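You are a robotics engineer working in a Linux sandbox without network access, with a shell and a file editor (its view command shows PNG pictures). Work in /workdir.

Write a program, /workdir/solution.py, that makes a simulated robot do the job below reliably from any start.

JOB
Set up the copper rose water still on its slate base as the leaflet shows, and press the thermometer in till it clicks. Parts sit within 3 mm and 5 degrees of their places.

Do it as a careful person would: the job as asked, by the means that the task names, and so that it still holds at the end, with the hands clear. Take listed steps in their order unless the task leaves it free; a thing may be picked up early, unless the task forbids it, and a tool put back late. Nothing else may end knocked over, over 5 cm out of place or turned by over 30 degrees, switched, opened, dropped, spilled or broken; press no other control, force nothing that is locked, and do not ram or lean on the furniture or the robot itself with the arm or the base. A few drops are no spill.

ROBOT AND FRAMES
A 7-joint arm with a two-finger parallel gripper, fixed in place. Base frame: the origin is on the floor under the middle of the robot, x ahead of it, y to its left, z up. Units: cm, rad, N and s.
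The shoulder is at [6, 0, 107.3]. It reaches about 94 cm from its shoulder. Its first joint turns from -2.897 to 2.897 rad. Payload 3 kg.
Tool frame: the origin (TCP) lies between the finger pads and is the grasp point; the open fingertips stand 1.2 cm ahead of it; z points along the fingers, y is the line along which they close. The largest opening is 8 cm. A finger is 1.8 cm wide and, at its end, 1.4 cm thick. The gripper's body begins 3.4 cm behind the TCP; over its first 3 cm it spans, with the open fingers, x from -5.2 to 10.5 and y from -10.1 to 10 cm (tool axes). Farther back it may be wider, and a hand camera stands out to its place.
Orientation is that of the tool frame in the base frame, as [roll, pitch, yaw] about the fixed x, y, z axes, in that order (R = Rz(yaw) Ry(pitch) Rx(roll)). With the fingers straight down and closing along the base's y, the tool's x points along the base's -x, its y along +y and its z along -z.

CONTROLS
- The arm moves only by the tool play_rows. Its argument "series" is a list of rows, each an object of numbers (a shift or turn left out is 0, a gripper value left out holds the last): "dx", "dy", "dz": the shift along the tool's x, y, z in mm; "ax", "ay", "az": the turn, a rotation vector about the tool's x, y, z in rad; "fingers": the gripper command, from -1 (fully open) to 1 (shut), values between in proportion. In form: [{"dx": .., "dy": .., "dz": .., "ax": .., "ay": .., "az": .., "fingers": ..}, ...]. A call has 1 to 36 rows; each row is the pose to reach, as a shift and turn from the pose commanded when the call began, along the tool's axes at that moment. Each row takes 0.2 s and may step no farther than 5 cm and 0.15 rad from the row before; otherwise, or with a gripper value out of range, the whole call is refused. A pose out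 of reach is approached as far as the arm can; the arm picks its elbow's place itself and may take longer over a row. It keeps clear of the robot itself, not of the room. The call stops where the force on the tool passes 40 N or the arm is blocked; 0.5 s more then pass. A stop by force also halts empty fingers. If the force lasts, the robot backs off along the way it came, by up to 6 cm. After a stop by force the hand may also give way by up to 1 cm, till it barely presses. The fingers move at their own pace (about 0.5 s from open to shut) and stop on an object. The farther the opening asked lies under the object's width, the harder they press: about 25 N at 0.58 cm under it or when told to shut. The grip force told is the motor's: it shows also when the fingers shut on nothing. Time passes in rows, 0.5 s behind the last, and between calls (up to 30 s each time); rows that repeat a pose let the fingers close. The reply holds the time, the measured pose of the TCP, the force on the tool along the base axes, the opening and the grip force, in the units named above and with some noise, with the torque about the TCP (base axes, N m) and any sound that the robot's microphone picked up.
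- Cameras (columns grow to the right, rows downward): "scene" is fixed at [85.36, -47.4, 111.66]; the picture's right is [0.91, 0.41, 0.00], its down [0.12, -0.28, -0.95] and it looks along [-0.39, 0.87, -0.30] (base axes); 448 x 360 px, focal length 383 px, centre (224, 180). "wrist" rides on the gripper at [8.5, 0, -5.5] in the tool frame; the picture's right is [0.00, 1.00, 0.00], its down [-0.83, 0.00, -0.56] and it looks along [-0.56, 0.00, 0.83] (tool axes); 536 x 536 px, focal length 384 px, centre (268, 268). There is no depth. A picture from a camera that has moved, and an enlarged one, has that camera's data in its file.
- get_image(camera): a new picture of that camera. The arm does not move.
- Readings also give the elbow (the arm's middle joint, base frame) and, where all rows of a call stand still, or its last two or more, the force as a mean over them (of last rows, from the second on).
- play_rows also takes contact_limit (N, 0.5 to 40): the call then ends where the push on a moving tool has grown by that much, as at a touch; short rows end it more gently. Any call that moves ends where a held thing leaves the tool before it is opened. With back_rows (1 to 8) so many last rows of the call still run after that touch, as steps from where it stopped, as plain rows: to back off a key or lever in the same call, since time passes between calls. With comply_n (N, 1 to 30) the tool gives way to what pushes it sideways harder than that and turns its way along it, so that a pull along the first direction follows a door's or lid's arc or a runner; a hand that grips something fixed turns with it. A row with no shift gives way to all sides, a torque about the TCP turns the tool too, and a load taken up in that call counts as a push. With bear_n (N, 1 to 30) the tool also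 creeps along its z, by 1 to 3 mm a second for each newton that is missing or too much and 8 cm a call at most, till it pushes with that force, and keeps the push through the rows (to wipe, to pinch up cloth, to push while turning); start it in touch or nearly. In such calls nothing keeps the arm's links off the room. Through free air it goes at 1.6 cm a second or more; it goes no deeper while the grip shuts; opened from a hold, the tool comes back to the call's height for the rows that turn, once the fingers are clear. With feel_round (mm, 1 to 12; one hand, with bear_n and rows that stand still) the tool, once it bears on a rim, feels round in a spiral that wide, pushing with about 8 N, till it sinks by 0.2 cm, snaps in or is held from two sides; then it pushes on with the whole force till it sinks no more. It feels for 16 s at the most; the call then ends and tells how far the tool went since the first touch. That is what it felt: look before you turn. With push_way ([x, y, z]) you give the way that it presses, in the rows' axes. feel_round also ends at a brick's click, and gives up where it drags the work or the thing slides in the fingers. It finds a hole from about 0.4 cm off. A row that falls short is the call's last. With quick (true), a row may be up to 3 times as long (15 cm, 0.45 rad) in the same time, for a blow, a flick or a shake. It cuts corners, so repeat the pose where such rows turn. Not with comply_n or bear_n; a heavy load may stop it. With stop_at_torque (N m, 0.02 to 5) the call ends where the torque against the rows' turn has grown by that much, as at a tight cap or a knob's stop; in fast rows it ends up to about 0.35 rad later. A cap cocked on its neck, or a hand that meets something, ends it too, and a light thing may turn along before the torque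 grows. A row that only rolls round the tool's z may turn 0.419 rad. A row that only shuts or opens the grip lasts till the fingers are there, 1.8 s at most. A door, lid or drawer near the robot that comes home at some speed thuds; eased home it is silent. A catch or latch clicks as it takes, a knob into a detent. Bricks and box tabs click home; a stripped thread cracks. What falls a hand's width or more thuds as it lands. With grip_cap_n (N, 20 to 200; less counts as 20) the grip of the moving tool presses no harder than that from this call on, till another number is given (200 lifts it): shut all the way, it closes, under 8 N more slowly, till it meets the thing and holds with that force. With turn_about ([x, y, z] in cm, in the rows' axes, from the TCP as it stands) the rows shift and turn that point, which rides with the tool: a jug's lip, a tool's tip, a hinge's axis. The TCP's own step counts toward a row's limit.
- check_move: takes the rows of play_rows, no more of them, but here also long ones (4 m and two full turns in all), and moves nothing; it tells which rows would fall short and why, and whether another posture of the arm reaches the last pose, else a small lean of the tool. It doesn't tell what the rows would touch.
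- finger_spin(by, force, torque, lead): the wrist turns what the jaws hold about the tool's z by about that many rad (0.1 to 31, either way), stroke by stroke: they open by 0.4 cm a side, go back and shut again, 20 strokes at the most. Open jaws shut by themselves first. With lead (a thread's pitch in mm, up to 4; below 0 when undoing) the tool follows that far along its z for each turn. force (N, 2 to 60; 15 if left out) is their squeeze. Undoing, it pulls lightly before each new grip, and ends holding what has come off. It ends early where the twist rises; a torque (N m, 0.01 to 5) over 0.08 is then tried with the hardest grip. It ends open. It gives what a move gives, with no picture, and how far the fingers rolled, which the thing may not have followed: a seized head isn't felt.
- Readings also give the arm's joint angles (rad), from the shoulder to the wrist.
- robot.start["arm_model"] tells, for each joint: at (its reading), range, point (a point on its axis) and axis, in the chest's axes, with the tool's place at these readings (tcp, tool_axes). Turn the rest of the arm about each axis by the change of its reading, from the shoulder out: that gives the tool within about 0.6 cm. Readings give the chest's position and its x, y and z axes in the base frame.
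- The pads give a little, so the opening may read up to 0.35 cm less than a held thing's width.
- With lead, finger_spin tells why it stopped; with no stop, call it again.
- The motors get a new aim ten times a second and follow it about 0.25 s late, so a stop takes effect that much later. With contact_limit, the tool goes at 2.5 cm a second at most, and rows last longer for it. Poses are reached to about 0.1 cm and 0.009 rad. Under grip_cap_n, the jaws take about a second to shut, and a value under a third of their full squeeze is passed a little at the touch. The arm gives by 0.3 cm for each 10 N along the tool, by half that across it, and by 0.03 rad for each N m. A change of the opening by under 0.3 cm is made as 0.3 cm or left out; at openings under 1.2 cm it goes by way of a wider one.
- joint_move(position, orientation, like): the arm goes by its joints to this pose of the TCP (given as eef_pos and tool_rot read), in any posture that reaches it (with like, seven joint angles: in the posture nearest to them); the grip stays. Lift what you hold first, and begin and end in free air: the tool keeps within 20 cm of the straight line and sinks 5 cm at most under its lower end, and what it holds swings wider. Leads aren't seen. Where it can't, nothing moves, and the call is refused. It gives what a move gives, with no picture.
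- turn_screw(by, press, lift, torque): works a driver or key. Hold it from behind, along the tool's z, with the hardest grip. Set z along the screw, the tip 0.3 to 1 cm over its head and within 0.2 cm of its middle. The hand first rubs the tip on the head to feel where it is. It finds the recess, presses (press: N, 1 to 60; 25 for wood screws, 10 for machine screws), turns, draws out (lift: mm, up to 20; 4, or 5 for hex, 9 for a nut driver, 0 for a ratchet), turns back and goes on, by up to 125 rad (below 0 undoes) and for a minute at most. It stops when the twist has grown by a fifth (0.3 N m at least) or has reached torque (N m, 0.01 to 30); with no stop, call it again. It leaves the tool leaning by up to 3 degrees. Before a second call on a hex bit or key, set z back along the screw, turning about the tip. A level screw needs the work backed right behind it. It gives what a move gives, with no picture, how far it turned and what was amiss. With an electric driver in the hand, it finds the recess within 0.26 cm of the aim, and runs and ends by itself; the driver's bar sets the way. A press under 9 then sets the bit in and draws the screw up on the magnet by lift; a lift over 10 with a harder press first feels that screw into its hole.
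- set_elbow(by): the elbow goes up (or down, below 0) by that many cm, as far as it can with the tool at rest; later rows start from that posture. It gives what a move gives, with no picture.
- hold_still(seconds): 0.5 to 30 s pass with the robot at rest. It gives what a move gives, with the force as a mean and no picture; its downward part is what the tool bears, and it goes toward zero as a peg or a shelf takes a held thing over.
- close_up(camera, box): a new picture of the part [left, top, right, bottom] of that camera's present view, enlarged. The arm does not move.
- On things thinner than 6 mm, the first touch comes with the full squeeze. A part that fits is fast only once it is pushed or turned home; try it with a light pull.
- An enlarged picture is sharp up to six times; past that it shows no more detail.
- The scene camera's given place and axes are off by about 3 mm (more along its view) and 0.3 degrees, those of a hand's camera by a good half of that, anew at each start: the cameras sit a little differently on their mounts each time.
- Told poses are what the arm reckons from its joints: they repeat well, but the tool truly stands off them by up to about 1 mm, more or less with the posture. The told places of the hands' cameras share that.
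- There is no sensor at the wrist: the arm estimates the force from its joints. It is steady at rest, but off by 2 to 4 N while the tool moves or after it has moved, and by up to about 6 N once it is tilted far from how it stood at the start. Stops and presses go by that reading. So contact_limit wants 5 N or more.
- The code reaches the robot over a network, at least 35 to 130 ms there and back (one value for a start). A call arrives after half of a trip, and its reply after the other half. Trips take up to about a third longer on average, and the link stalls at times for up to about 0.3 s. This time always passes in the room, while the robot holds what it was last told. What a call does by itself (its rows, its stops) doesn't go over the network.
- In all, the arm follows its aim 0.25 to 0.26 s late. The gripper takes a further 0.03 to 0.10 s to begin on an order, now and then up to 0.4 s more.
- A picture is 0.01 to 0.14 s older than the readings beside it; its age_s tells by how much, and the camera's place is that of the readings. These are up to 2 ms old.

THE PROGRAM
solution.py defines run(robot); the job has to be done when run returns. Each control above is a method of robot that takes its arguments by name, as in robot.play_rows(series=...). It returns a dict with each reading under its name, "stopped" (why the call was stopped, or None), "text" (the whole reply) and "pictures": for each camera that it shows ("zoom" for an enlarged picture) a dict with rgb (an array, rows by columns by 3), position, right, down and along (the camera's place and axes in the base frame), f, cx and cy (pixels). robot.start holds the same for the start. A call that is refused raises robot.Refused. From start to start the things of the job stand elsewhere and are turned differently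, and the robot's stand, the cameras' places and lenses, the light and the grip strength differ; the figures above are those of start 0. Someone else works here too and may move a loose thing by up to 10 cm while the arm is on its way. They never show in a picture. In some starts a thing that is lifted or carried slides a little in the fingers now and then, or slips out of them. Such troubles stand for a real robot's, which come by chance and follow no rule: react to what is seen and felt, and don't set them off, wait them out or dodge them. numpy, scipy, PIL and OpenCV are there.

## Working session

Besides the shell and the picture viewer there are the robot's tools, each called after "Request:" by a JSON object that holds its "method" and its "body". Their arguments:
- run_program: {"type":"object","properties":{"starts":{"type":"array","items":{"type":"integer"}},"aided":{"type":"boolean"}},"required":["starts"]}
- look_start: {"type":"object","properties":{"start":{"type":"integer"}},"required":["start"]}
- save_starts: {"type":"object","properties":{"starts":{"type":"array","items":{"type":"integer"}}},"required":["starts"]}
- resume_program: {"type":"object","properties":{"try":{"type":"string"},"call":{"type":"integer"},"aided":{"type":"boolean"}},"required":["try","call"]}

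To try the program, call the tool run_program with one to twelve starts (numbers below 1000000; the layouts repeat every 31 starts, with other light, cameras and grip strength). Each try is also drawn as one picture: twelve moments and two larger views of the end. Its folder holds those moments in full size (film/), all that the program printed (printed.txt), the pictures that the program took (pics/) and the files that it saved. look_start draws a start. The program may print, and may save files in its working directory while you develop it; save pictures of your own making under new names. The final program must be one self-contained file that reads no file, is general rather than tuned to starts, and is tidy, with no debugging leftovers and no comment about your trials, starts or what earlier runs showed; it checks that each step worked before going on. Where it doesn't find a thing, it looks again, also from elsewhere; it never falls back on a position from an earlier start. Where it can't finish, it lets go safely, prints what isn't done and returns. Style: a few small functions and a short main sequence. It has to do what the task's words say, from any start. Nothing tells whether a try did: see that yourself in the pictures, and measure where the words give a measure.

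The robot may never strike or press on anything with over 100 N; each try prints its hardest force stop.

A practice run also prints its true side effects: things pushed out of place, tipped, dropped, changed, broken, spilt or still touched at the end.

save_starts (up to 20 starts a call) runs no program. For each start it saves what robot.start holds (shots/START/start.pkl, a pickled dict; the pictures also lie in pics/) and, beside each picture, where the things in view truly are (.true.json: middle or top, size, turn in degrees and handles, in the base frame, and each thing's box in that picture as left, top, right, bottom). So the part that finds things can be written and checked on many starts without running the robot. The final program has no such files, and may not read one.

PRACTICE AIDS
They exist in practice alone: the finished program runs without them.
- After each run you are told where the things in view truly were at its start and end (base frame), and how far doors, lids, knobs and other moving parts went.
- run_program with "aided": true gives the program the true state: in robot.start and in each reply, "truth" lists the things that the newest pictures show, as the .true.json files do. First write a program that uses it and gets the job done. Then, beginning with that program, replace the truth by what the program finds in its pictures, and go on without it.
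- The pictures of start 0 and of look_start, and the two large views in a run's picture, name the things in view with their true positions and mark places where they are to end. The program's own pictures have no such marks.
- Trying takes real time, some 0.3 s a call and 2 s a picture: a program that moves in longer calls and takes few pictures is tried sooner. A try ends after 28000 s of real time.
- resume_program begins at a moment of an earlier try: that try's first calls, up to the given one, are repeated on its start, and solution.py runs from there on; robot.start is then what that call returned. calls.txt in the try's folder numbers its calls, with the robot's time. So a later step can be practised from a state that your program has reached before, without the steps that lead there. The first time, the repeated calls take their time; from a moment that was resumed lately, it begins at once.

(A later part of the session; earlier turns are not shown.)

```bash
cd /workdir && cmp solution.py /tmp/final_037.py && echo same && wc -l solution.py && ls && ls tries 2>/dev/null | tail -20
```

```text
same
1367 solution.py
__pycache__
build.sh
dev
pics
runs
shots
solution.py
src
start0
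```

```bash
cd /workdir && cat src/60_plan.py
```

```text
# -------------------------------------------------------------------------------- choosing a grip

HEADINGS, ACROSS = 24, 1.5
SURFACES = {name: cKDTree(SKINS[name]) for name in KIT}

Grip = namedtuple("Grip", "part hold")      # the part's pose in the tool's frame, and where it is held


def seat_of(bench, name):
    """Where a part belongs: between its place in the leaflet and where the part under it was seen."""
    part = KIT[name]
    seat = bench.poses["slate"] @ pose((-TOWER if name in LEFT else TOWER, 0, 0))
    if name == "pipe":
        left, right = bench.poses["helmet"][:3, 3], bench.poses["coil"][:3, 3]
        return pose((*(left + right)[:2] / 2, right[2] + part.rise), (0, 0, np.arctan2(*(right - left)[1::-1])))
    if name == "thermometer":
        return raised(bench.poses["pipe"], part.rise)
    if part.on != "slate":
        under = bench.poses[part.on][:3, 3]
        seat[:3, 3] = under + (seat[:3, 3] - under) * [0.4, 0.4, 0] + [0, 0, part.rise]
    return seat


def seats_of(bench, name):
    """The turns of a part's seat that are all alike."""
    seat = seat_of(bench, name)
    return turned(seat, TURNS.get(name, HEADINGS), seat[:3, 3])


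def spare_leans(name, lean):
    """How a part that now leans so may be set down, the best first: upright, so that it rights itself, on its side, or as it is."""
    if name == "pipe":
        return [np.pi / 2, -0.3]        # it can't stand: laid flat, or tipped over onto its other side
    points = SKINS[name]
    tipping = np.arctan2(np.ptp(points[points[:, 2] < 0.1, 1]) / 2, points[:, 2].mean())
    lying = [1.25, lean] if name in TOP_HEAVY else [np.pi / 2, 1.8, lean]
    return [0, *np.arange(0.35, tipping - 0.2, 0.35), *lying[:0 if lean < 0.3 else 1 if lean < 2.3 else None]]


def alike(frame, other):
    return frame[:3, 2] @ other[:3, 2] > 0.97 and np.linalg.norm((frame - other)[:3, 3]) < 3


def clear_spot(bench, name):
    """A spot on the table with room round it, and if possible with room for a hand that comes slantwise across the arm."""
    spots, gaps = apply(bench.poses["slate"], grid(np.arange(-50, 51, 2), np.arange(-20, 21, 2), [TABLE - SLATE_TOP])), bench.gauge(name)
    stretch = np.abs(np.linalg.norm((spots - SHOULDER)[:, :2], axis=1) - 52)
    merit = free_room(bench, name)(spots, 12) - 0.5 * np.maximum(stretch - 10, 0)
    spots = spots[np.argsort(-merit)[:np.sum(merit > 0.6 * merit.max())]]
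    return next((spot for spot in spots if clearance(tool_pose(spot + 3 * UP, bearing(spot) + ACROSS, -0.9), 3, gaps) > 0.7), spots[0])


def spare_seats(bench, name):
    """For each of these leans, the poses of the part on a clear spot. If it can, it lies across the arm, which suits the wrist."""
    frame, spot, best, rest = bench.poses[name], clear_spot(bench, name), [], []
    across = pose(turn=(0, 0, bearing(spot) + ACROSS))[:2, 0]
    for lean in spare_leans(name, lean_of(frame)):
        seats = turned(resting(name, tipped(frame, lean) if name in TURNS else pose(turn=(0, lean, 0)), spot), HEADINGS, spot)
        if lean < 0 or 1.2 < lean < 2:
            rest.append(seats)
            seats = [seat for seat in seats if unit(seat[:2, 2]) @ across > 0.95]
        best.append(seats)
    return [seats for seats in best + rest if not any(alike(seat, frame) for seat in seats)]


def jaws(hold):
    return hold.width + hold.slack


def grips_at(frame, hold, tilt, side, shift):
    """The grips all round a part, with the hand tilted from its axis and the pads shifted out and up.

    One of them has the jaws level if the part lies, or the hand in line with the arm if it stands.
    """
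    frame = frame @ hold.axis
    x, y, _ = (UP if abs(frame[2, 2]) < 0.95 else frame[:3, 3] - SHOULDER) @ frame[:3, :3]
    height = hold.height + (shift[1] if frame[2, 2] > -0.8 else -shift[1])
    tool = tool_pose((-shift[0] * np.sign(tilt), side * hold.wall, height), 0, tilt) @ pose((0, 0, -0.3))
    return [Grip(inv(hold.axis @ pose(turn=(0, 0, np.arctan2(y, x))) @ tool), hold) for tool in turned(tool, HEADINGS, np.zeros(3))]


def backed(frame, grip, distance):
    """The tool's pose with the open fingers this far off a part at frame."""
    way = unit(0.1 * UP - np.sign(grip.part[2, 2]) * frame[:3, 2]) if grip.hold.wall else UP
    return pose(distance * way) @ frame @ inv(grip.part)


def awkwardness(name, frame, grip, gaps, margin=0.1):
    """How hard it is to bring the hand to this grip on a part at frame; infinite if it can't be done."""
    tool, hand, cost = frame @ inv(grip.part), hand_balls(jaws(grip.hold)), 0.0
    if tool[2, 2] > -0.35:
        return np.inf
    for distance in (0, 1.5, 3.5, 6, 9):
        balls = robot_balls(backed(frame, grip, distance), hand)
        if balls is None:
            return np.inf
        room = gaps(balls) / np.minimum(1.5 * balls[:, 3], 3)
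        own = SURFACES[name].query(apply(inv(frame), balls[:, :3]), distance_upper_bound=3)[0] - balls[:, 3]
        if min(room.min(), own.min()) < margin:
            return np.inf
        cost += np.sum(np.maximum(1 - room, 0) ** 2 * np.minimum(balls[:, 3], 3))
    return cost + 0.1 * (polar(tool)[3] - 0.3) ** 2 + 3 * (1 + tool[2, 2])


def best_seat(name, seats, grip, gaps, margin=0.1):
    """The cost of the seat that best suits a part held in this grip, and that seat."""
    if name not in TURNS and lean_of(seats[0]) > 0.01:      # a round part is tipped about the line between the jaws
        seats = [seat @ pose(turn=(np.arctan2(*grip.part[1, :2]) + flip) * UP) for seat in seats for flip in (0, np.pi)]
    return min(((awkwardness(name, seat, grip, gaps, margin), seat) for seat in seats), key=lambda pair: pair[0])


def choose_grip(bench, name, seats, holds, *ignored):
    """The grip that can best both pick the part and bring it to one of the seats, or None."""
    frame, gaps, least, best = bench.poses[name], bench.gauge(name, *ignored), np.inf, None
    ways = [(6 * tilt ** 2 + 3 * sum(shift), hold, tilt, side, shift)
            for hold in holds for tilt in np.radians(np.arange(-170, 171, 10)) for side in ((1, -1) if hold.wall else (0,))
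            for shift in ((0, 0), (0, 0.35), (0.45, 0), (0.45, 0.35), (0.8, 0.35), (0.95, 0.2))[:None if tilt else 1]]
    for penalty, *way in sorted(ways, key=lambda way: way[0]):
        if least < penalty + 3:
            break
        picks = sorted(((penalty + awkwardness(name, frame, grip, gaps), grip) for grip in grips_at(frame, *way)), key=lambda pair: pair[0])
        for cost, grip in picks if name in TURNS else picks[:1]:      # round parts suit their seats alike at any heading
            if cost < least and (cost := cost + best_seat(name, seats, grip, gaps)[0]) < least:
                least, best = cost, grip
    return best




def spare_move(bench, name, *ignored):
    """A grip and the seats on a clear spot that it can bring the part to, or None."""
    for seats in spare_seats(bench, name):
        if grip := choose_grip(bench, name, seats, KIT[name].holds, *ignored):
            return grip, seats
```

```bash
cd /workdir && cat src/70_handle.py
```

```text
# ---------------------------------------------------------------------------------- handling parts

SQUEEZE, TOUCH = 25, 6      # N
STEM_IN = 0.74              # no higher than this above its seat, the thermometer's stem is in the socket


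def see(hand, bench, name, frame, spread):
    """The pose and the score of a part near frame, from a close picture."""
    picture = hand.look(np.vstack([apply(frame, SKINS[name][::9]) + shift for shift in grid(*[[-0.7, 0.7]] * 3)]))
    return fit([picture], SHAPES[name], frame, spread, bench.near(frame, name))


def check_grip(hand):
    """Sees how the part really sits in the fingers, where it may have slid."""
    points = apply(hand.tool @ hand.grip.part, SKINS[hand.held][::9])
    picture = hand.look(np.vstack([points + shift for shift in grid(*[[-1.2, 1.2]] * 3)]))
    shape = [body._replace(frame=hand.grip.part @ body.frame) for body in SHAPES[hand.held]]
    near = fit([picture], shape, hand.tool, [.06, .03, .04, .01, .02, .015])
    far = fit([picture], shape, hand.tool, [.8, .1, 1.2, .03, .35, .03])
    frame, score = far if far[1] > near[1] + 0.05 else near
    if score < PRESENT:
        raise Trouble("it can't be made out in the fingers")
    hand.grip = hand.grip._replace(part=inv(hand.tool) @ frame @ hand.grip.part)


def grasp(hand, bench, name, grip):
    """Takes a last look at a part from just above it, and closes the fingers on it."""
    frame, width = bench.poses[name], grip.hold.width
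    travel(hand, bench, backed(frame, grip, 6), jaws(grip.hold))
    frame, score = see(hand, bench, name, frame, play(name, frame, 0.5))
    if score < PRESENT:
        raise Trouble("it is not where it was")
    bench.poses[name], tool = frame, backed(frame, grip, 0)
    hand.go(backed(frame, grip, 2.5), 1.5)
    hand.go(tool, 0.5, contact_limit=TOUCH)
    if np.abs(hand.tool - tool).max() > 0.35:
        raise Trouble("the fingers met something")
    hand.set_jaws(0, grip_cap_n=SQUEEZE)
    if not -0.45 * width ** 0.5 < hand.opening - width < 0.4:
        raise Trouble("the fingers did not close on it")
    centred = inv(hand.tool) @ frame
    centred[1, 3] = grip.part[1, 3]
    hand.held, hand.grip = name, grip._replace(part=centred)


def lift(hand):
    tool = hand.aim
    if not (hand.go(raised(tool, 4), 0.7) and hand.go(raised(tool, 8), 2)):
        raise Trouble(f"the lift was stopped: {hand.reply['stopped']}")
    check_grip(hand)


def carry(hand, bench, seats, depth):
    """Brings the held part over the seat that suits its grip best. Returns that seat."""
    cost, seat = best_seat(hand.held, seats, hand.grip, bench.gauge(hand.held), margin=-0.15)
    if cost == np.inf:
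        raise Trouble("it can't be set down as it is held")
    travel(hand, bench, raised(seat, depth + 2.5) @ inv(hand.grip.part))
    check_grip(hand)
    return seat


def above(hand, seat):
    """How far the held part is above seat."""
    return (hand.tool - seat @ inv(hand.grip.part))[2, 3]


def lower(hand, seat, depth):
    """Lowers the held part onto seat until it touches."""
    goal = seat @ inv(hand.grip.part)
    heights = [h for h in (depth + 0.3, 1.6) if h <= depth + 0.3]
    if all(hand.go(raised(goal, h), 0.5 if h > depth else 0.3, contact_limit=TOUCH) for h in heights):
        hand.go(raised(goal, -0.05), 0.15, contact_limit=TOUCH)


def set_in(hand, seat, depth):
    """Sets the held part into its seat, trying a little to each side if it catches."""
    for k in range(12):
        lower(hand, pose(0.075 * np.sqrt(k) * np.array([np.cos(2.4 * k), np.sin(2.4 * k), 0])) @ seat, depth)
        if above(hand, seat) < 0.25:
            return
        hand.go(raised(seat, depth + 1) @ inv(hand.grip.part), 0.7)
        check_grip(hand)
    raise Trouble("it does not go in")


def press_in(hand, bench):
    """Feels for the socket with the thermometer's stem, then presses harder and harder until it clicks."""
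    seat = pose(seat_of(bench, hand.held)[:3, 3], (0, 0, yaw_of(hand.tool @ hand.grip.part)))
    goal, down = seat @ inv(hand.grip.part), [float(x) for x in -hand.tool[2, :3]]
    hand.set_jaws(0, grip_cap_n=70)
    if above(hand, seat) > STEM_IN:
        lower(hand, seat, KIT[hand.held].depth)
    if above(hand, seat) > STEM_IN:
        hand.follow([hand.aim] * 4, bear_n=10, feel_round=3, push_way=down)
    if above(hand, seat) > STEM_IN:
        raise Trouble("it does not go in")
    hand.go(raised(goal, above(hand, seat)))
    for force in (10, 17, 24, 30):
        if hand.held not in hand.clicked:
            hand.follow([hand.aim] * 8, bear_n=force, push_way=down)
    hand.go(raised(hand.aim, 0.025 * hand.reply["ft_force"][2]))
    hand.go(raised(goal, above(hand, seat)))


def wipe_off(hand):
    """Slides the barely open pads to and fro along a part, in case it clings to one of them."""
    tool, way = hand.aim, np.cross(hand.aim[:3, 1], UP)
    hand.set_jaws(hand.opening + 0.65)
    for distance in (0.8, -0.8, 0.8, 0):
        hand.go(pose(distance * way) @ tool, 0.3, contact_limit=20)


def let_go(hand, bench):
    name, frame, grip = hand.held, hand.tool @ hand.grip.part, hand.grip
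    opening = max(jaws(grip.hold), hand.opening + 0.6)
    bench.poses[name], hand.held = frame, None
    if name == "bottle":
        wipe_off(hand)
    hand.set_jaws(opening)
    back = hand.aim @ inv(backed(frame, grip, 0))
    hand.follow([back @ backed(frame, grip, distance) for distance in (0.4, 1, 1.7, 2.5, 4, 6, 6)])


def check_seat(hand, bench, name):
    """Sees that the part just let go sits where it belongs, and notes its place for the parts to come."""
    seat, top = seat_of(bench, name), KIT[name].holds[0].height * UP
    guess = pose(seat[:3, 3], (0, 0, yaw_of(bench.poses[name])))
    frame, score = see(hand, bench, name, guess, [.15, .15, .15, .03, .03, .02 * (name in TURNS)])
    offset = apply(frame, top) - apply(seat, top)
    if score < PRESENT or np.abs(offset).max() > 0.27 or lean_of(frame) > 0.07:
        raise Trouble("it does not sit in its place")
    if name == "thermometer" and name not in hand.clicked:
        raise Trouble("it has not clicked")
    bench.poses[name] = pose(seat[:3, 3] + offset * [1, 1, 0], (0, 0, yaw_of(frame)))
    bench.done.append(name)


def put_back(hand, bench):
    """Lowers the held part to where it was picked, or failing that straight down."""
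    try:
        hand.go(within_reach(raised(hand.tool, 3)), 1)
        travel(hand, bench, raised(bench.poses[hand.held], 5) @ inv(hand.grip.part))
        lower(hand, bench.poses[hand.held], 4)
    except Trouble:
        if not hand.empty():
            hand.go(raised(hand.tool, TABLE - hand.tool[2, 3]), 1, contact_limit=TOUCH)


def free_hand(hand, bench):
    """Leaves the hand empty and in free air, whatever has gone wrong."""
    if hand.held and not hand.empty():
        put_back(hand, bench)
    if hand.held:
        let_go(hand, bench)
    else:
        hand.set_jaws(hand.opening + 0.6)
        hand.go(within_reach(raised(hand.tool, 6)), 1)


# ---------------------------------------------------------------------------------------- the job


def shift_leaflet(hand, bench, name):
    """Slides the leaflet's corner beside a part back by three fingers' width."""
    leaflet, gaps, gaps_beyond = bench.poses["leaflet"], bench.gauge(), bench.gauge("leaflet")
    side = np.sign(apply(inv(leaflet), bench.poses[name][:3, 3])[0])
    starts = [tool_pose(apply(leaflet, (x * side, -3, 3)), yaw_of(leaflet) + np.pi / 2 + turn, tilt)
              for x, turn, tilt in grid([19, 16], np.arange(-0.9, 1, 0.15), np.arange(0.3, 1.1, 0.1))]
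    push = pose(7 * leaflet[:3, 1])
    start, room = best_of((tool, min(clearance(tool, 0, gaps), clearance(push @ tool, 0, gaps_beyond))) for tool in starts)
    bench.leaflet_shifted = True
    if room < 0.3:
        raise Trouble("the leaflet is in the way")
    travel(hand, bench, raised(start, 8), opening=0)
    hand.raise_elbow()
    if hand.go(start, 0.5, contact_limit=TOUCH):
        hand.go(push @ start, 0.4, contact_limit=25)
    hand.go(start, 1)
    find_leaflet([look_at(hand, bench, apply(leaflet, (x, 0, 0))) for x in (-6, 8)], bench, leaflet)


def set_aside(hand, bench, name, grip, seats):
    grasp(hand, bench, name, grip)
    lift(hand)
    lower(hand, raised(carry(hand, bench, seats, 1), -0.2), 1)
    let_go(hand, bench)
    find_again(hand, bench, name)


def make_way(hand, bench, name):
    """Where no grip brings a part to its seat, moves that part to a clear spot, or else what stands in the way."""
    loose = bench.loose(bench.poses[name][:3, 3], 18) + ["leaflet"] * (not bench.leaflet_shifted)
    loose.sort(key=lambda other: (other != name, other == "pipe"))
    for k, other in enumerate(loose):
        if move := spare_move(bench, name, *loose[:k + 1]):
            if other == "leaflet":
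                return shift_leaflet(hand, bench, name)
            if other == name or (move := spare_move(bench, other)):
                return set_aside(hand, bench, other, *move)
    raise Trouble("there is no way to grip it")


def fit_part(hand, bench, name):
    """Takes one part to its seat."""
    look_over(hand, bench, name)
    part, seats = KIT[name], seats_of(bench, name)
    grip = choose_grip(bench, name, seats, part.holds[:1])
    if grip is None:
        return make_way(hand, bench, name)
    grasp(hand, bench, name, grip)
    if name != "thermometer":
        lift(hand)
        set_in(hand, carry(hand, bench, seats, part.depth), part.depth)
    else:
        if np.linalg.norm((bench.poses[name] - seats[0])[:3, 3]) > 1:     # once in the socket, it would lift the pipe
            lift(hand)
            carry(hand, bench, seats, part.depth)
        press_in(hand, bench)
    let_go(hand, bench)
    check_seat(hand, bench, name)


def recover(hand, bench, name):
    free_hand(hand, bench)
    find_again(hand, bench, name)
    review(hand, bench)


def assemble(hand, bench, tries=14):
    """Fits the parts in the leaflet's order. After trouble it finds the part anew and starts over with it."""
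    tried, step = [], fit_part
    while name := next((name for name in KIT if name not in bench.done), None):
        if tried.count(name) == tries:
            raise Trouble(f"the {KIT[name].title} could not be fitted")
        tried.append(name)
        try:
            step(hand, bench, name)
            step = fit_part
        except Trouble as trouble:
            print(f"{KIT[name].title}: {trouble}")
            step = recover


def run(robot):
    hand, bench = Hand(robot), Bench()
    try:
        find_slate(hand, bench)
        survey(hand, bench)
        assemble(hand, bench)
    except (Trouble, robot.Refused) as trouble:
        print(f"Stopped: {trouble}. Not fitted:", ", ".join(KIT[name].title for name in KIT if name not in bench.done))
        free_hand(hand, bench)
    hand.go(within_reach(raised(hand.tool, 8)), opening=8)
```

```bash
cd /workdir && ls runs | tail -5 && ls runs/037* && d=$(ls -d runs/037*/* | head -1) && echo $d && ls $d && cat $d/printed.txt && grep -n -i -E "force|stop" $d/calls.txt | head
```

```text
037_start217
037_start218
037_start219
037_start220
037_start221
runs/037_start210:
calls.txt
film
film.png
pics
printed.txt
solution.py

runs/037_start211:
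calls.txt
film
film.png
pics
printed.txt
solution.py

runs/037_start212:
calls.txt
film
film.png
pics
printed.txt
solution.py

runs/037_start213:
calls.txt
film
film.png
pics
printed.txt
solution.py

runs/037_start214:
calls.txt
film
film.png
pics
printed.txt
solution.py

runs/037_start215:
calls.txt
film
film.png
pics
printed.txt
solution.py

runs/037_start216:
calls.txt
film
film.png
pics
printed.txt
solution.py

runs/037_start217:
calls.txt
film
film.png
pics
printed.txt
solution.py

runs/037_start218:
calls.txt
film
film.png
pics
printed.txt
solution.py

runs/037_start219:
calls.txt
film
film.png
pics
printed.txt
solution.py

runs/037_start220:
calls.txt
film
film.png
pics
printed.txt
solution.py

runs/037_start221:
calls.txt
film
film.png
pics
printed.txt
solution.py
runs/037_start210/calls.txt
runs/037_start210/calls.txtcat: runs/037_start210/calls.txt/printed.txt: Not a directory
```

```bash
cd /workdir && cat src/30_arm.py src/40_bench.py src/50_find.py
```

```text
# ---------------------------------------------------------------------------------------- the arm

SHOULDER = np.array([6.0, 0.0, 107.3])
UPPER_ARM, FOREARM, FOREARM_KINK, WRIST_BACK, WRIST_ASIDE = 32.66, 39.28, 0.212, 20.7, 8.8
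CAMERA = pose((8.5, 0, -5.5), (0, -0.5978, 0)) @ pose(turn=(0, 0, np.pi / 2))


def tool_pose(at, heading, tilt=0.0):
    """Fingers down, the camera looking along heading; tilt swings the fingertips that way."""
    return pose(at, (0, 0, heading)) @ pose(turn=(0, np.pi - tilt, 0))


def bearing(point):
    return np.arctan2(point[1] - SHOULDER[1], point[0] - SHOULDER[0])


def polar(tool):
    """The tool's bearing, distance and height, its roll against that bearing, and the turn left over."""
    heading, side = np.arctan2(-tool[0, 1], tool[1, 1]), bearing(tool[:3, 3])
    roll = (heading - side + 2.36) % (2 * np.pi) - 2.36
    rest = turn_of(inv(tool_pose((0, 0, 0), heading)) @ tool)
    return np.r_[side, np.hypot(*(tool[:2, 3] - SHOULDER[:2])), tool[2, 3], roll, rest]


def from_polar(numbers):
    side, distance, height, roll = numbers[:4]
    at = (SHOULDER[0] + distance * np.cos(side), SHOULDER[1] + distance * np.sin(side), height)
    return tool_pose(at, side + roll) @ pose(turn=numbers[4:])


def between(start, end, stride=3.5, turn=0.12):
    """Poses from start to end that swing round the shoulder and roll the way the wrist allows."""
    a, b = polar(start), polar(end)
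    gap = np.abs(b - a)
    length = np.linalg.norm([gap[0] * max(a[1], b[1]), gap[1], gap[2]])
    angle = np.hypot(b[0] + b[3] - a[0] - a[3], np.linalg.norm(gap[4:]))
    count = int(max(length / stride, angle / turn)) + 1
    return [from_polar(a + (b - a) * k / count) for k in range(1, count + 1)]


def arm_balls(tool):
    """Balls (x, y, z, radius) round the wrist and forearm with the elbow up; None if out of reach."""
    ahead = tool[:3, 2]
    flange = tool[:3, 3] - WRIST_BACK * ahead
    last_joint = np.linspace(-3.4, 1.8, 131)[:, None]
    axle = np.cos(last_joint) * tool[:3, 1] + np.sin(last_joint) * tool[:3, 0]
    outward = np.sin(last_joint) * tool[:3, 1] - np.cos(last_joint) * tool[:3, 0]
    wrist = flange - WRIST_ASIDE * outward
    span, line = np.linalg.norm(wrist - SHOULDER, axis=1, keepdims=True), unit(wrist - SHOULDER)
    under = unit(line * line[:, 2:] - UP)
    dip = FOREARM_KINK + np.arccos(np.clip((FOREARM ** 2 + span ** 2 - UPPER_ARM ** 2) / (2 * FOREARM * span), -1, 1))
    forearm = np.cos(dip) * line + np.sin(dip) * under
    skew, twist = np.abs((axle * forearm).sum(1)), (axle * np.cross(line, under)).sum(1)
    k = np.argmin(skew - 0.1 * twist)
    bend = np.arctan2(forearm[k] @ outward[k], forearm[k] @ ahead)
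    if not (22 < span[k] < 71.6 and bend > -0.35 and skew[k] < 0.04 and twist[k] > 0.3):
        return None
    wrist, axle, forearm = wrist[k], axle[k], forearm[k]
    centres = [flange + 7 * ahead, flange, wrist, wrist + 7.5 * axle, wrist - 10 * forearm + 8 * axle,
               wrist - 20 * forearm + 4 * axle, wrist - 29 * forearm]
    return np.c_[centres, [5.5, 5.5, 5.5, 5.5, 4.5, 6, 6.5]]


HAND_BALLS = np.vstack([grid([-1.2, 0, 1.2], np.linspace(-9.2, 9.2, 15), [-4.4], [1.4]),
                        grid([-1.6, 1.6], np.linspace(-9.0, 9.0, 9), [-7, -10, -12], [1.9]),
                        grid([-4.2], [-0.8, 0.8], [-5.2, -7.2], [1.5]),
                        [[9.1, 0, -6.6, 2.5], [6.5, 0, -8, 1.2], [4.5, 0, -9, 1.2]]])
FINGER_BALLS = np.vstack([grid([-0.55, 0, 0.55], [0.35, 1.05], [0.85, 0.3, -0.3], [0.4]),
                          grid([-0.6, 0, 0.6], [1.35], [-1.2], [0.55]),
                          grid([-0.55, 0.55], [1.9], [-2.0, -2.9], [0.8])])


def hand_balls(opening):
    finger = FINGER_BALLS + [0, opening / 2, 0, 0]
    return np.vstack([HAND_BALLS, finger, finger * [1, -1, 1, 1]])


def carried(frame, balls):
    return np.c_[apply(frame, balls[:, :3]), balls[:, 3]]


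class Trouble(Exception):
    """A step did not work out."""


class Hand:
    """The robot's moves and pictures, in terms of poses."""

    def __init__(self, robot):
        self.robot, self.mount = robot, np.eye(4)
        self.held, self.grip = None, None       # the part in the fingers, and how it is held
        self.clicked = set()                    # the parts that were heard to click home
        self.note(robot.start)

    def note(self, reply, sent=None):
        """Takes in the readings. Rows count from the arm's aim, which lies near the pose sent if that was reached."""
        self.tool = self.aim = pose(reply["eef_pos"], Rotation.from_euler("xyz", reply["tool_rot"]).as_rotvec())
        self.opening, self.reply = reply["grip_width"], reply
        if any(sound in reply.get("text", "").partition("heard:")[2] for sound in ("snap", "click")):
            self.clicked.add(self.held)
        if sent is not None and not reply["stopped"] and "out of reach" not in reply["text"]:
            lag = inv(self.tool) @ sent
            if np.abs(lag[:3, 3]).max() < 0.2 and np.abs(turn_of(lag)).max() < 0.02:
                self.aim = self.tool @ pose(0.7 * lag[:3, 3], 0.7 * turn_of(lag))

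    def empty(self):
        return self.opening < 0.08 or "left the tool" in self.reply["text"]

    def follow(self, poses, opening=None, **options):
        """Goes through the poses. Returns whether nothing stopped it."""
        while poses:
            steps = list(takewhile(lambda step: np.linalg.norm(turn_of(step)) < 2.6, inv(self.aim) @ np.array(poses[:36])))
            rows = [dict(zip(("dx", "dy", "dz", "ax", "ay", "az"), map(float, [*(10 * s[:3, 3]), *turn_of(s)]))) for s in steps]
            if opening is not None:
                rows = [dict(row, fingers=float(np.clip(1 - opening / 4, -1, 1))) for row in rows]
            self.note(self.robot.play_rows(series=rows, **options), poses[len(rows) - 1])
            if self.held and self.empty():
                raise Trouble("it slipped out of the fingers")
            if self.reply["stopped"] or "out of reach" in self.reply["text"]:
                return not self.reply["stopped"]
            poses = poses[len(rows):]
        return True

    def go(self, goal, stride=3.5, **options):
        return self.follow(between(self.aim, goal, stride) + [goal], **options)

    def set_jaws(self, opening, **options):
        self.follow([self.aim], opening, **options)

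    def raise_elbow(self):
        """On long ways the elbow sinks to one side, where it might meet things."""
        if abs(self.reply["joint angles"][2]) > 0.4:
            self.note(self.robot.set_elbow(by=30))

    def look(self, around=None):
        """A picture at rest, enlarged to the points around if they are given."""
        if around is None:
            data = self.robot.get_image(camera="wrist")["pictures"]["wrist"]
        else:
            lens = self.robot.start["pictures"]["wrist"]
            local, size = apply(inv(self.tool @ CAMERA), around), lens["rgb"].shape[0]
            pixels = np.clip(lens["f"] * local[:, :2] / np.maximum(local[:, 2:], 1) + size / 2, 0, size)
            width = int(np.clip(np.ptp(pixels, axis=0).max(), size / 3, size))
            corner = np.clip((pixels.min(0) + pixels.max(0) - width) / 2, 0, size - width).astype(int).tolist()
            box = corner + [corner[0] + width, corner[1] + width]
            data = self.robot.close_up(camera="wrist", box=box)["pictures"]["zoom"]
        return Picture(data, self.tool, self.opening, self.mount)


# ---------------------------------------------------------------------------- finding a way round


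class Bench:
    """The poses of the things on the table, and the names of the parts that are in place."""

    def __init__(self):
        self.poses, self.done, self.leaflet_shifted = {}, [], False

    def missing(self):
        return [name for name in KIT if name not in self.poses]

    def loose(self, spot, radius):
        """The parts round spot that are not yet in place, the nearest first."""
        away = {name: np.hypot(*(place[:2, 3] - spot[:2])) for name, place in self.poses.items() if name in KIT and name not in self.done}
        return sorted((name for name in away if away[name] < radius), key=away.get)

    def near(self, frame, but):
        """The (shape, pose) pairs that may hide a thing at frame."""
        return [(SHAPES[name], place) for name, place in self.poses.items()
                if name in SHAPES and name != but and np.hypot(*(place - frame)[:2, 3]) < 14]

    def gauge(self, *but, table=TABLE):
        """A function that tells how far balls are from the table and from the things on it."""
        skins = [apply(place, SKINS[name]) for name, place in self.poses.items() if name not in but]
        tree = cKDTree(np.vstack(skins + [np.zeros((1, 3))]))
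        return lambda balls: np.minimum(tree.query(balls[:, :3], distance_upper_bound=10)[0], balls[:, 2] - table) - balls[:, 3]


def robot_balls(tool, hand):
    """The balls of the arm and of the hand (given in the tool's frame); None if the pose is out of reach."""
    arm = arm_balls(tool)
    return None if arm is None else np.vstack([carried(tool, hand), arm])


def clearance(tool, opening, gaps):
    balls = robot_balls(tool, hand_balls(opening))
    return -np.inf if balls is None else gaps(balls).min()


def within_reach(tool):
    """The pose, drawn in toward the shoulder or out from it as far as the arm needs."""
    far = np.linalg.norm(apply(tool, [0, 0, -WRIST_BACK]) - SHOULDER) > 50
    tries = (from_polar(polar(tool) + np.eye(7)[1] * (-step if far else step)) for step in np.arange(0, 25, 0.5))
    return next((near for near in tries if arm_balls(near) is not None), tool)


def route(start, goal, balls, gaps, margin=2.0):
    """Poses that go up from start, over whatever is in the way, and slowly down to goal."""
    line, heights = [start] + between(start, goal), []
    for tool in line:
        for _ in range(25):
            swept = robot_balls(within_reach(tool), balls)
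            if gaps(carried(tool, balls) if swept is None else swept).min() > margin:
                break
            tool = raised(tool, 1.5)
        heights.append(tool[2, 3])
    heights = maximum_filter1d(heights, 3, mode="nearest")
    heights = np.minimum(np.maximum.accumulate(heights), np.maximum.accumulate(heights[::-1])[::-1])
    corners = [raised(tool, height - tool[2, 3]) for tool, height in zip(line, heights)]
    corners = [start, *(within_reach(tool) for a, b in zip([start] + corners, corners + [goal]) for tool in between(a, b, 4.0, 0.14))]
    return [tool for a, b in zip(corners, corners[1:] + [goal]) for tool in between(a, b, 1.4 if b[2, 3] < a[2, 3] - 1 else 4.2, 0.145)]


def travel(hand, bench, goal, opening=None):
    """Takes the hand, and the part that it holds, to goal."""
    balls = hand_balls(max(hand.opening, opening or 0))
    if hand.held:
        balls = np.vstack([balls, np.insert(apply(hand.grip.part, SKINS[hand.held][::13]), 3, 0.3, 1)])
    for _ in range(3):
        if not hand.follow(route(hand.aim, goal, balls, bench.gauge(hand.held)), opening):
            raise Trouble(f"the arm was stopped on its way: {hand.reply['stopped']}")
        if np.abs(hand.tool - goal).max() < 0.5:
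            return
    raise Trouble("the arm did not get where it was sent")


def viewpoint(bench, target, distance, roll, tilt):
    """A free pose from which the camera looks at target, as nearly with this roll and tilt as the arm allows."""
    gaps = bench.gauge()
    ways = grid(np.arange(0, 25, 4), np.arange(-0.75, 0.65, 0.15), [1, 0.6, 0.3, 0])
    for farther, leaning, share in ways[np.argsort(ways[:, 0] / 4 + 6 * np.abs(ways[:, 1] - tilt) - 8 * ways[:, 2])]:
        tool = tool_pose((0, 0, 0), bearing(target) + share * roll, leaning)
        tool[:3, 3] = target - apply(tool @ CAMERA, (distance + farther) * np.array([0, -0.12, 1]))
        if clearance(tool, 8, gaps) > 3:
            return tool
    raise Trouble("there is no place to look from")


def look_at(hand, bench, target, distance=40, roll=0.0, tilt=-0.45):
    travel(hand, bench, viewpoint(bench, target, distance, roll, tilt), opening=8)
    hand.raise_elbow()
    return hand.look()

# --------------------------------------------------------------------------------- finding things

SURE, LIKELY, POSSIBLE, PRESENT = 0.44, 0.33, 0.24, 0.2       # scores of a fit
ENOUGH = {"pipe": 0.2, "wick": 0.3}       # the parts with few clear edges score less
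EASIEST_FIRST = ("pipe", "ring", "boiler", "lid", "helmet", "pot", "column", "tripod", "bottle", "funnel", "coil",
                 "burner", "basket", "sieve", "thermometer", "wick")


def tiles(centre, radius):
    """Points 10 cm apart that cover the table's top up to radius from centre."""
    line = np.arange(-np.ceil(radius / 10 - 0.5), radius / 10 + 0.5) * 10
    return grid(centre[0] + line, centre[1] + line, [TABLE])


def play(name, frame, shift):
    """The six nudges that are open to a part that rests at frame."""
    if lean_of(frame) > 0.3:
        return np.array([shift, shift, shift, 0.2 * shift, 0.2 * shift, 0.2 * shift * (name in TURNS)])
    return np.array([shift, shift, 0.05, 0.015, 0.015, 0.15 * shift * (name in TURNS)])


def find_slate(hand, bench):
    """Looks round for the slate, then from four sides at it, which also calibrates the camera."""
    start = bearing(hand.tool[:3, 3])
    for side in start + np.array([0, 0.7, -0.7, 1.3, -1.3, 0.35, -0.35, 1.0, -1.0]):
        spot = apply(pose(SHOULDER * [1, 1, 0], (0, 0, np.clip(side, -2.2, 2.2))), (56, 0, TABLE))
        frames = [pose((x, y, SLATE_TOP)) for x, y, _ in tiles(spot, 25)]
        rings, score = search([look_at(hand, bench, spot, 44)], [lathe(body.profile) for body in SLATE[:2]], frames, level(5))
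        if score > 0.5:
            turns = [rings @ pose(turn=(0, 0, angle)) @ pose((TOWER, 0, 0)) for angle in np.arange(0, 2 * np.pi, 0.02)]
            slate, score = search([look_at(hand, bench, rings[:3, 3], 42)], SLATE[2:], turns, level(0.2))
            if score > 0.4:
                break
    else:
        raise Trouble("the slate is nowhere to be seen")
    bench.poses["slate"] = pose((*slate[:2, 3], SLATE_TOP), (0, 0, yaw_of(slate)))
    bench.poses["leaflet"] = bench.poses["slate"] @ pose((0, 12, -1.8))
    pictures = [look_at(hand, bench, slate[:3, 3], 33, roll, 0) for roll in (-1.5, 3.1, 1.5, 0)]
    bench.poses["slate"], hand.mount = calibrate(pictures, SLATE, bench.poses["slate"])


def free_room(bench, but):
    """A function that tells how far points are, seen from above, from the table's edge and the known things."""
    taken = cKDTree(np.vstack([apply(place, SKINS[name][::3])[:, :2] for name, place in bench.poses.items() if name != but]))

    def room(points, most=1.0):
        x, y, _ = apply(inv(bench.poses["slate"]), points).T
        return np.min([65 - np.abs(x), y + 25.5, 38 - y, taken.query(points[:, :2], distance_upper_bound=most)[0].clip(0, most)], 0)
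    return room


def find_upright(pictures, bench, name):
    """The best fit of a part that stands on the table or waits in its holder."""
    shape, slate, room, found = SHAPES[name], bench.poses["slate"], free_room(bench, name), []
    frames = [pose(spot) for spot in tiles(slate[:3, 3], 65)]
    if name == "tripod":
        ring, score = search(pictures, shape[:1], frames, level(5), room=room)
        found.append(search(pictures, shape, [ring @ pose(turn=(0, 0, a)) for a in np.arange(0, 2.1, 0.07) if score], level(0.4)))
    elif name != "pipe":
        found.append(search(pictures, shape, frames, level(5), room=room))
    if name in HOLDERS:
        found.append(search(pictures, shape, [slate @ pose(HOLDERS[name])], level(0.3)))
    return best_of(found)


def pipe_poses(points, random):
    """Poses of the pipe that have two of the points on its bar and a third on a leg."""
    a, b, c = random.normal(random.choice(points, (3, 30000)), 0.05)
    x = unit(b - a)
    bend = a + x * np.sum((c - a) * x, 1, keepdims=True)
    z = unit(bend - c)
    return np.insert(np.dstack([x, np.cross(z, x), z, bend - TOWER * x - PIPE_BAR * z]), 3, [0, 0, 0, 1], 1)


def find_pipe(pictures, others, spot):
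    """The best fit of the pipe near spot, however it lies: it runs along as much thin copper as can be."""
    maps, random = [picture.thin_copper() for picture in pictures], np.random.default_rng(0)

    def copper(points):
        return np.array([sample(image, picture.pixels(points)) for picture, image in zip(pictures, maps)])

    def likeliest(frames):
        lines = PIPE_LINE @ frames[:, :3, :3].transpose(0, 2, 1) + frames[:, None, :3, 3]
        lengths = np.linalg.norm([np.gradient(picture.pixels(lines), axis=1) for picture in pictures], axis=3)
        return frames[np.sum(copper(lines) * np.minimum(lengths, 7) * (lines[..., 2] > TABLE), (0, 2)).argmax()]

    points = spot + random.uniform([-15, -15, 0.3], [15, 15, 11], (700, 700, 3))
    best = likeliest(pipe_poses(points.reshape(-1, 3)[np.argsort(-copper(points).sum(0).ravel())[:500]], random))
    for width in (0.4, 0.25, 0.15, 0.1, 0.05):
        best = likeliest(np.array([nudged(best, step) for step in random.normal(0, width, (1500, 6)) * [1, 1, 1, .2, .1, .1]]))
    frame, score = best_of(fit(pictures, SHAPES["pipe"], frame, [.15, .3, .15, .06, .02, .02], others)
                           for frame in (best, best @ pose(turn=np.pi * UP)))
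    return frame, 1.5 * score       # it has few clear edges


def find_tumbled(pictures, bench, name, spot):
    """The best fit of a part near spot: standing or lying there, or else leaning on something."""
    shape, others = SHAPES[name], bench.near(pose(spot), name)
    if name == "pipe":
        return find_pipe(pictures, others, spot)
    step = 0.45 / np.linalg.norm(SKINS[name] - middle_of(shape), axis=1).max()

    def best(tilts, rises):
        frames = []
        for tilt in tilts:
            count = 2 * np.pi / step * (1 if name in TURNS else abs(np.sin(tilt[1])))
            frames += turned(resting(name, pose(turn=tilt), spot), int(count) + 1, spot)
        frame, score = search(pictures, shape, frames, level(3, rises), [.3, .3, .3, .1, .1, .1 * (name in TURNS)], None, others, 2)
        if score > PRESENT / 2:
            frame, score = best_of([(frame, score), fit(pictures, shape, frame, play(name, frame, 0.4), others)])
            score *= min(2.5 * share_shown(pictures, shape, frame, others), 1)
        if score and apply(frame, SKINS[name])[:, 2].min() < TABLE - 0.45:
            score = 0
        return frame, score - 0.04 * np.any(tilts) - 0.04 * any(rises)

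    found = best_of(best([tilt], [0]) for tilt in rests(name))
    if found[1] < LIKELY and bench.gauge(name, table=-np.inf)(np.r_[spot, 0][None])[0] < 5:
        tilts = rests(name) if name in TURNS else grid([0], np.arange(0, np.pi, step), [0])
        found = best_of([found, best(tilts, np.arange(0, 3.1, 0.6))])
    return found


def strays(pictures, bench):
    """Spots on the table where the pictures show sharp detail that is no known thing: the plainest first."""
    slate, xs, ys = bench.poses["slate"], np.arange(-63.5, 63.5, 0.25), np.arange(-23.3, 42, 0.25)
    spots, sums = apply(slate, grid(xs, ys, [TABLE - SLATE_TOP])), np.zeros((len(ys), len(xs), 2))
    known = np.vstack([apply(place, SKINS[name]) for name, place in bench.poses.items()])
    known = known[np.any(np.abs(apply(inv(slate), known) + UP) > [13.8, 6.1, 1.05], 1)]       # all but the slate's top
    for picture in pictures:
        free = picture.clear_of(known, 1.7 * picture.focal / (picture.camera[2, 3] - TABLE))
        smooth = cv2.GaussianBlur(picture.rgb, (0, 0), 1.5)
        sharp = np.linalg.norm(picture.rgb - smooth, axis=2) > 2.1 + 0.017 * smooth.mean(2)
        seen = (in_view(picture, spots) & in_view(picture, spots + 2 * UP)).reshape(len(ys), -1, 1)
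        sums += seen * sample(np.dstack([sharp * free, free]), picture.pixels(spots).reshape(len(ys), -1, 2))
    sharp, free = cv2.GaussianBlur(sums, (0, 0), 5).reshape(-1, 2).T
    merit, found = sharp / (free + 0.5), []
    while len(found) < 4 and merit.max() > 0.08:
        found.append(spots[merit.argmax()])
        merit[np.linalg.norm(spots - found[-1], axis=1) < 4] = 0
    return found


def close_looks(hand, bench, spot):
    """Pictures of a spot from three sides and from above, without the edges of the things that are known."""
    pictures = [look_at(hand, bench, spot + 2 * UP, 28, *view) for view in ((-1.1, 0), (0.1, -0.45), (0.1, 0), (1.3, 0))]
    for picture in pictures:
        for shape, frame in bench.near(pose(spot), None) + [(SLATE, bench.poses["slate"])]:
            picture.forget(apply(frame, outline(picture, shape, frame, bench.near(frame, None))[0]))
    return pictures


def hunt(hand, bench, names, spots):
    """Looks closely at one spot after the other, until these parts are found."""
    fits = []
    for spot in spots:
        if wanted := [name for name in names if name not in bench.poses]:
            pictures = close_looks(hand, bench, spot)
            name, frame, score = max(((name, *find_tumbled(pictures, bench, name, spot)) for name in wanted), key=lambda found: found[2])
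            fits.append((name, frame, score))
            if score > SURE:
                bench.poses[name] = frame
    for name, frame, score in sorted(fits, key=lambda found: -found[2]):
        if score > POSSIBLE:
            bench.poses.setdefault(name, frame)


def find_leaflet(pictures, bench, guess):
    turns = [guess @ pose(turn=(0, 0, angle)) for angle in np.arange(-0.4, 0.41, 0.025)]
    bench.poses["leaflet"], _ = search(pictures, LEAFLET, turns, level(14))


def survey(hand, bench):
    """Looks over the whole table for the leaflet and for every part whose place is not known."""
    slate = bench.poses["slate"]
    for xs, ys, distance in (((-39, -13, 13, 39), (-14, 12), 40), ((-46, -23, 0, 23, 46), (-18, 1, 20), 33)):
        if bench.missing():
            spots = [(x, y, 0) for k, y in enumerate(ys) for x in xs[::(-1) ** k]]
            pictures = [look_at(hand, bench, spot, distance) for spot in apply(slate, spots)]
            find_leaflet(pictures, bench, slate @ pose((0, 24, -1.8)))
            for needed in (SURE, LIKELY):
                for name in sorted(bench.missing(), key=EASIEST_FIRST.index):
                    frame, score = find_upright(pictures, bench, name)
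                    if score > min(needed, ENOUGH.get(name, 1)):
                        bench.poses[name] = frame
            hunt(hand, bench, bench.missing(), strays(pictures, bench))


def find_again(hand, bench, name):
    """Looks for a part round about where it was last, in its holder, on its seat, and then over the whole table."""
    if name in bench.poses:
        last = apply(bench.poses.pop(name), middle_of(SHAPES[name]))
        below = np.r_[last[:2], TABLE]
        spots = [below, *strays([look_at(hand, bench, below, 38, roll) for roll in (-0.7, 0.7)], bench)]
        if name in HOLDERS:
            spots.append(apply(bench.poses["slate"], HOLDERS[name]))
        if KIT[name].on in ("slate", *bench.done):
            spots.append(seat_of(bench, name)[:3, 3])
        hunt(hand, bench, [name], sorted(spots, key=lambda spot: np.linalg.norm(spot - last)))
    if name not in bench.poses:
        survey(hand, bench)
    if name not in bench.poses:
        raise Trouble("it is nowhere to be seen")


def gone(picture, bench, name):
    """Whether the picture shows a part's place without the part."""
    shape, frame = SHAPES[name], bench.poses[name]
    others = bench.near(frame, name)
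    shown = share_shown([picture], shape, frame, others) > 0.7
    return shown and refine([picture], shape, frame, play(name, frame, 0.2), others)[1] < PRESENT


def look_over(hand, bench, name):
    """Makes sure that a part and the loose parts round it are where they are thought to be."""
    if name not in bench.poses:
        find_again(hand, bench, name)
    spot = apply(bench.poses[name], middle_of(SHAPES[name]))
    picture = look_at(hand, bench, spot, 34)
    for other in [other for other in bench.loose(spot, 22) if gone(picture, bench, other)]:
        find_again(hand, bench, other)


def review(hand, bench):
    """Takes the uppermost parts of the still off the list of those done, if they have been knocked away."""
    for left in (True, False):
        for name in [name for name in reversed(bench.done) if (name in LEFT) == left]:
            if not gone(look_at(hand, bench, apply(bench.poses[name], middle_of(SHAPES[name])), 30), bench, name):
                break
            bench.done.remove(name)
```

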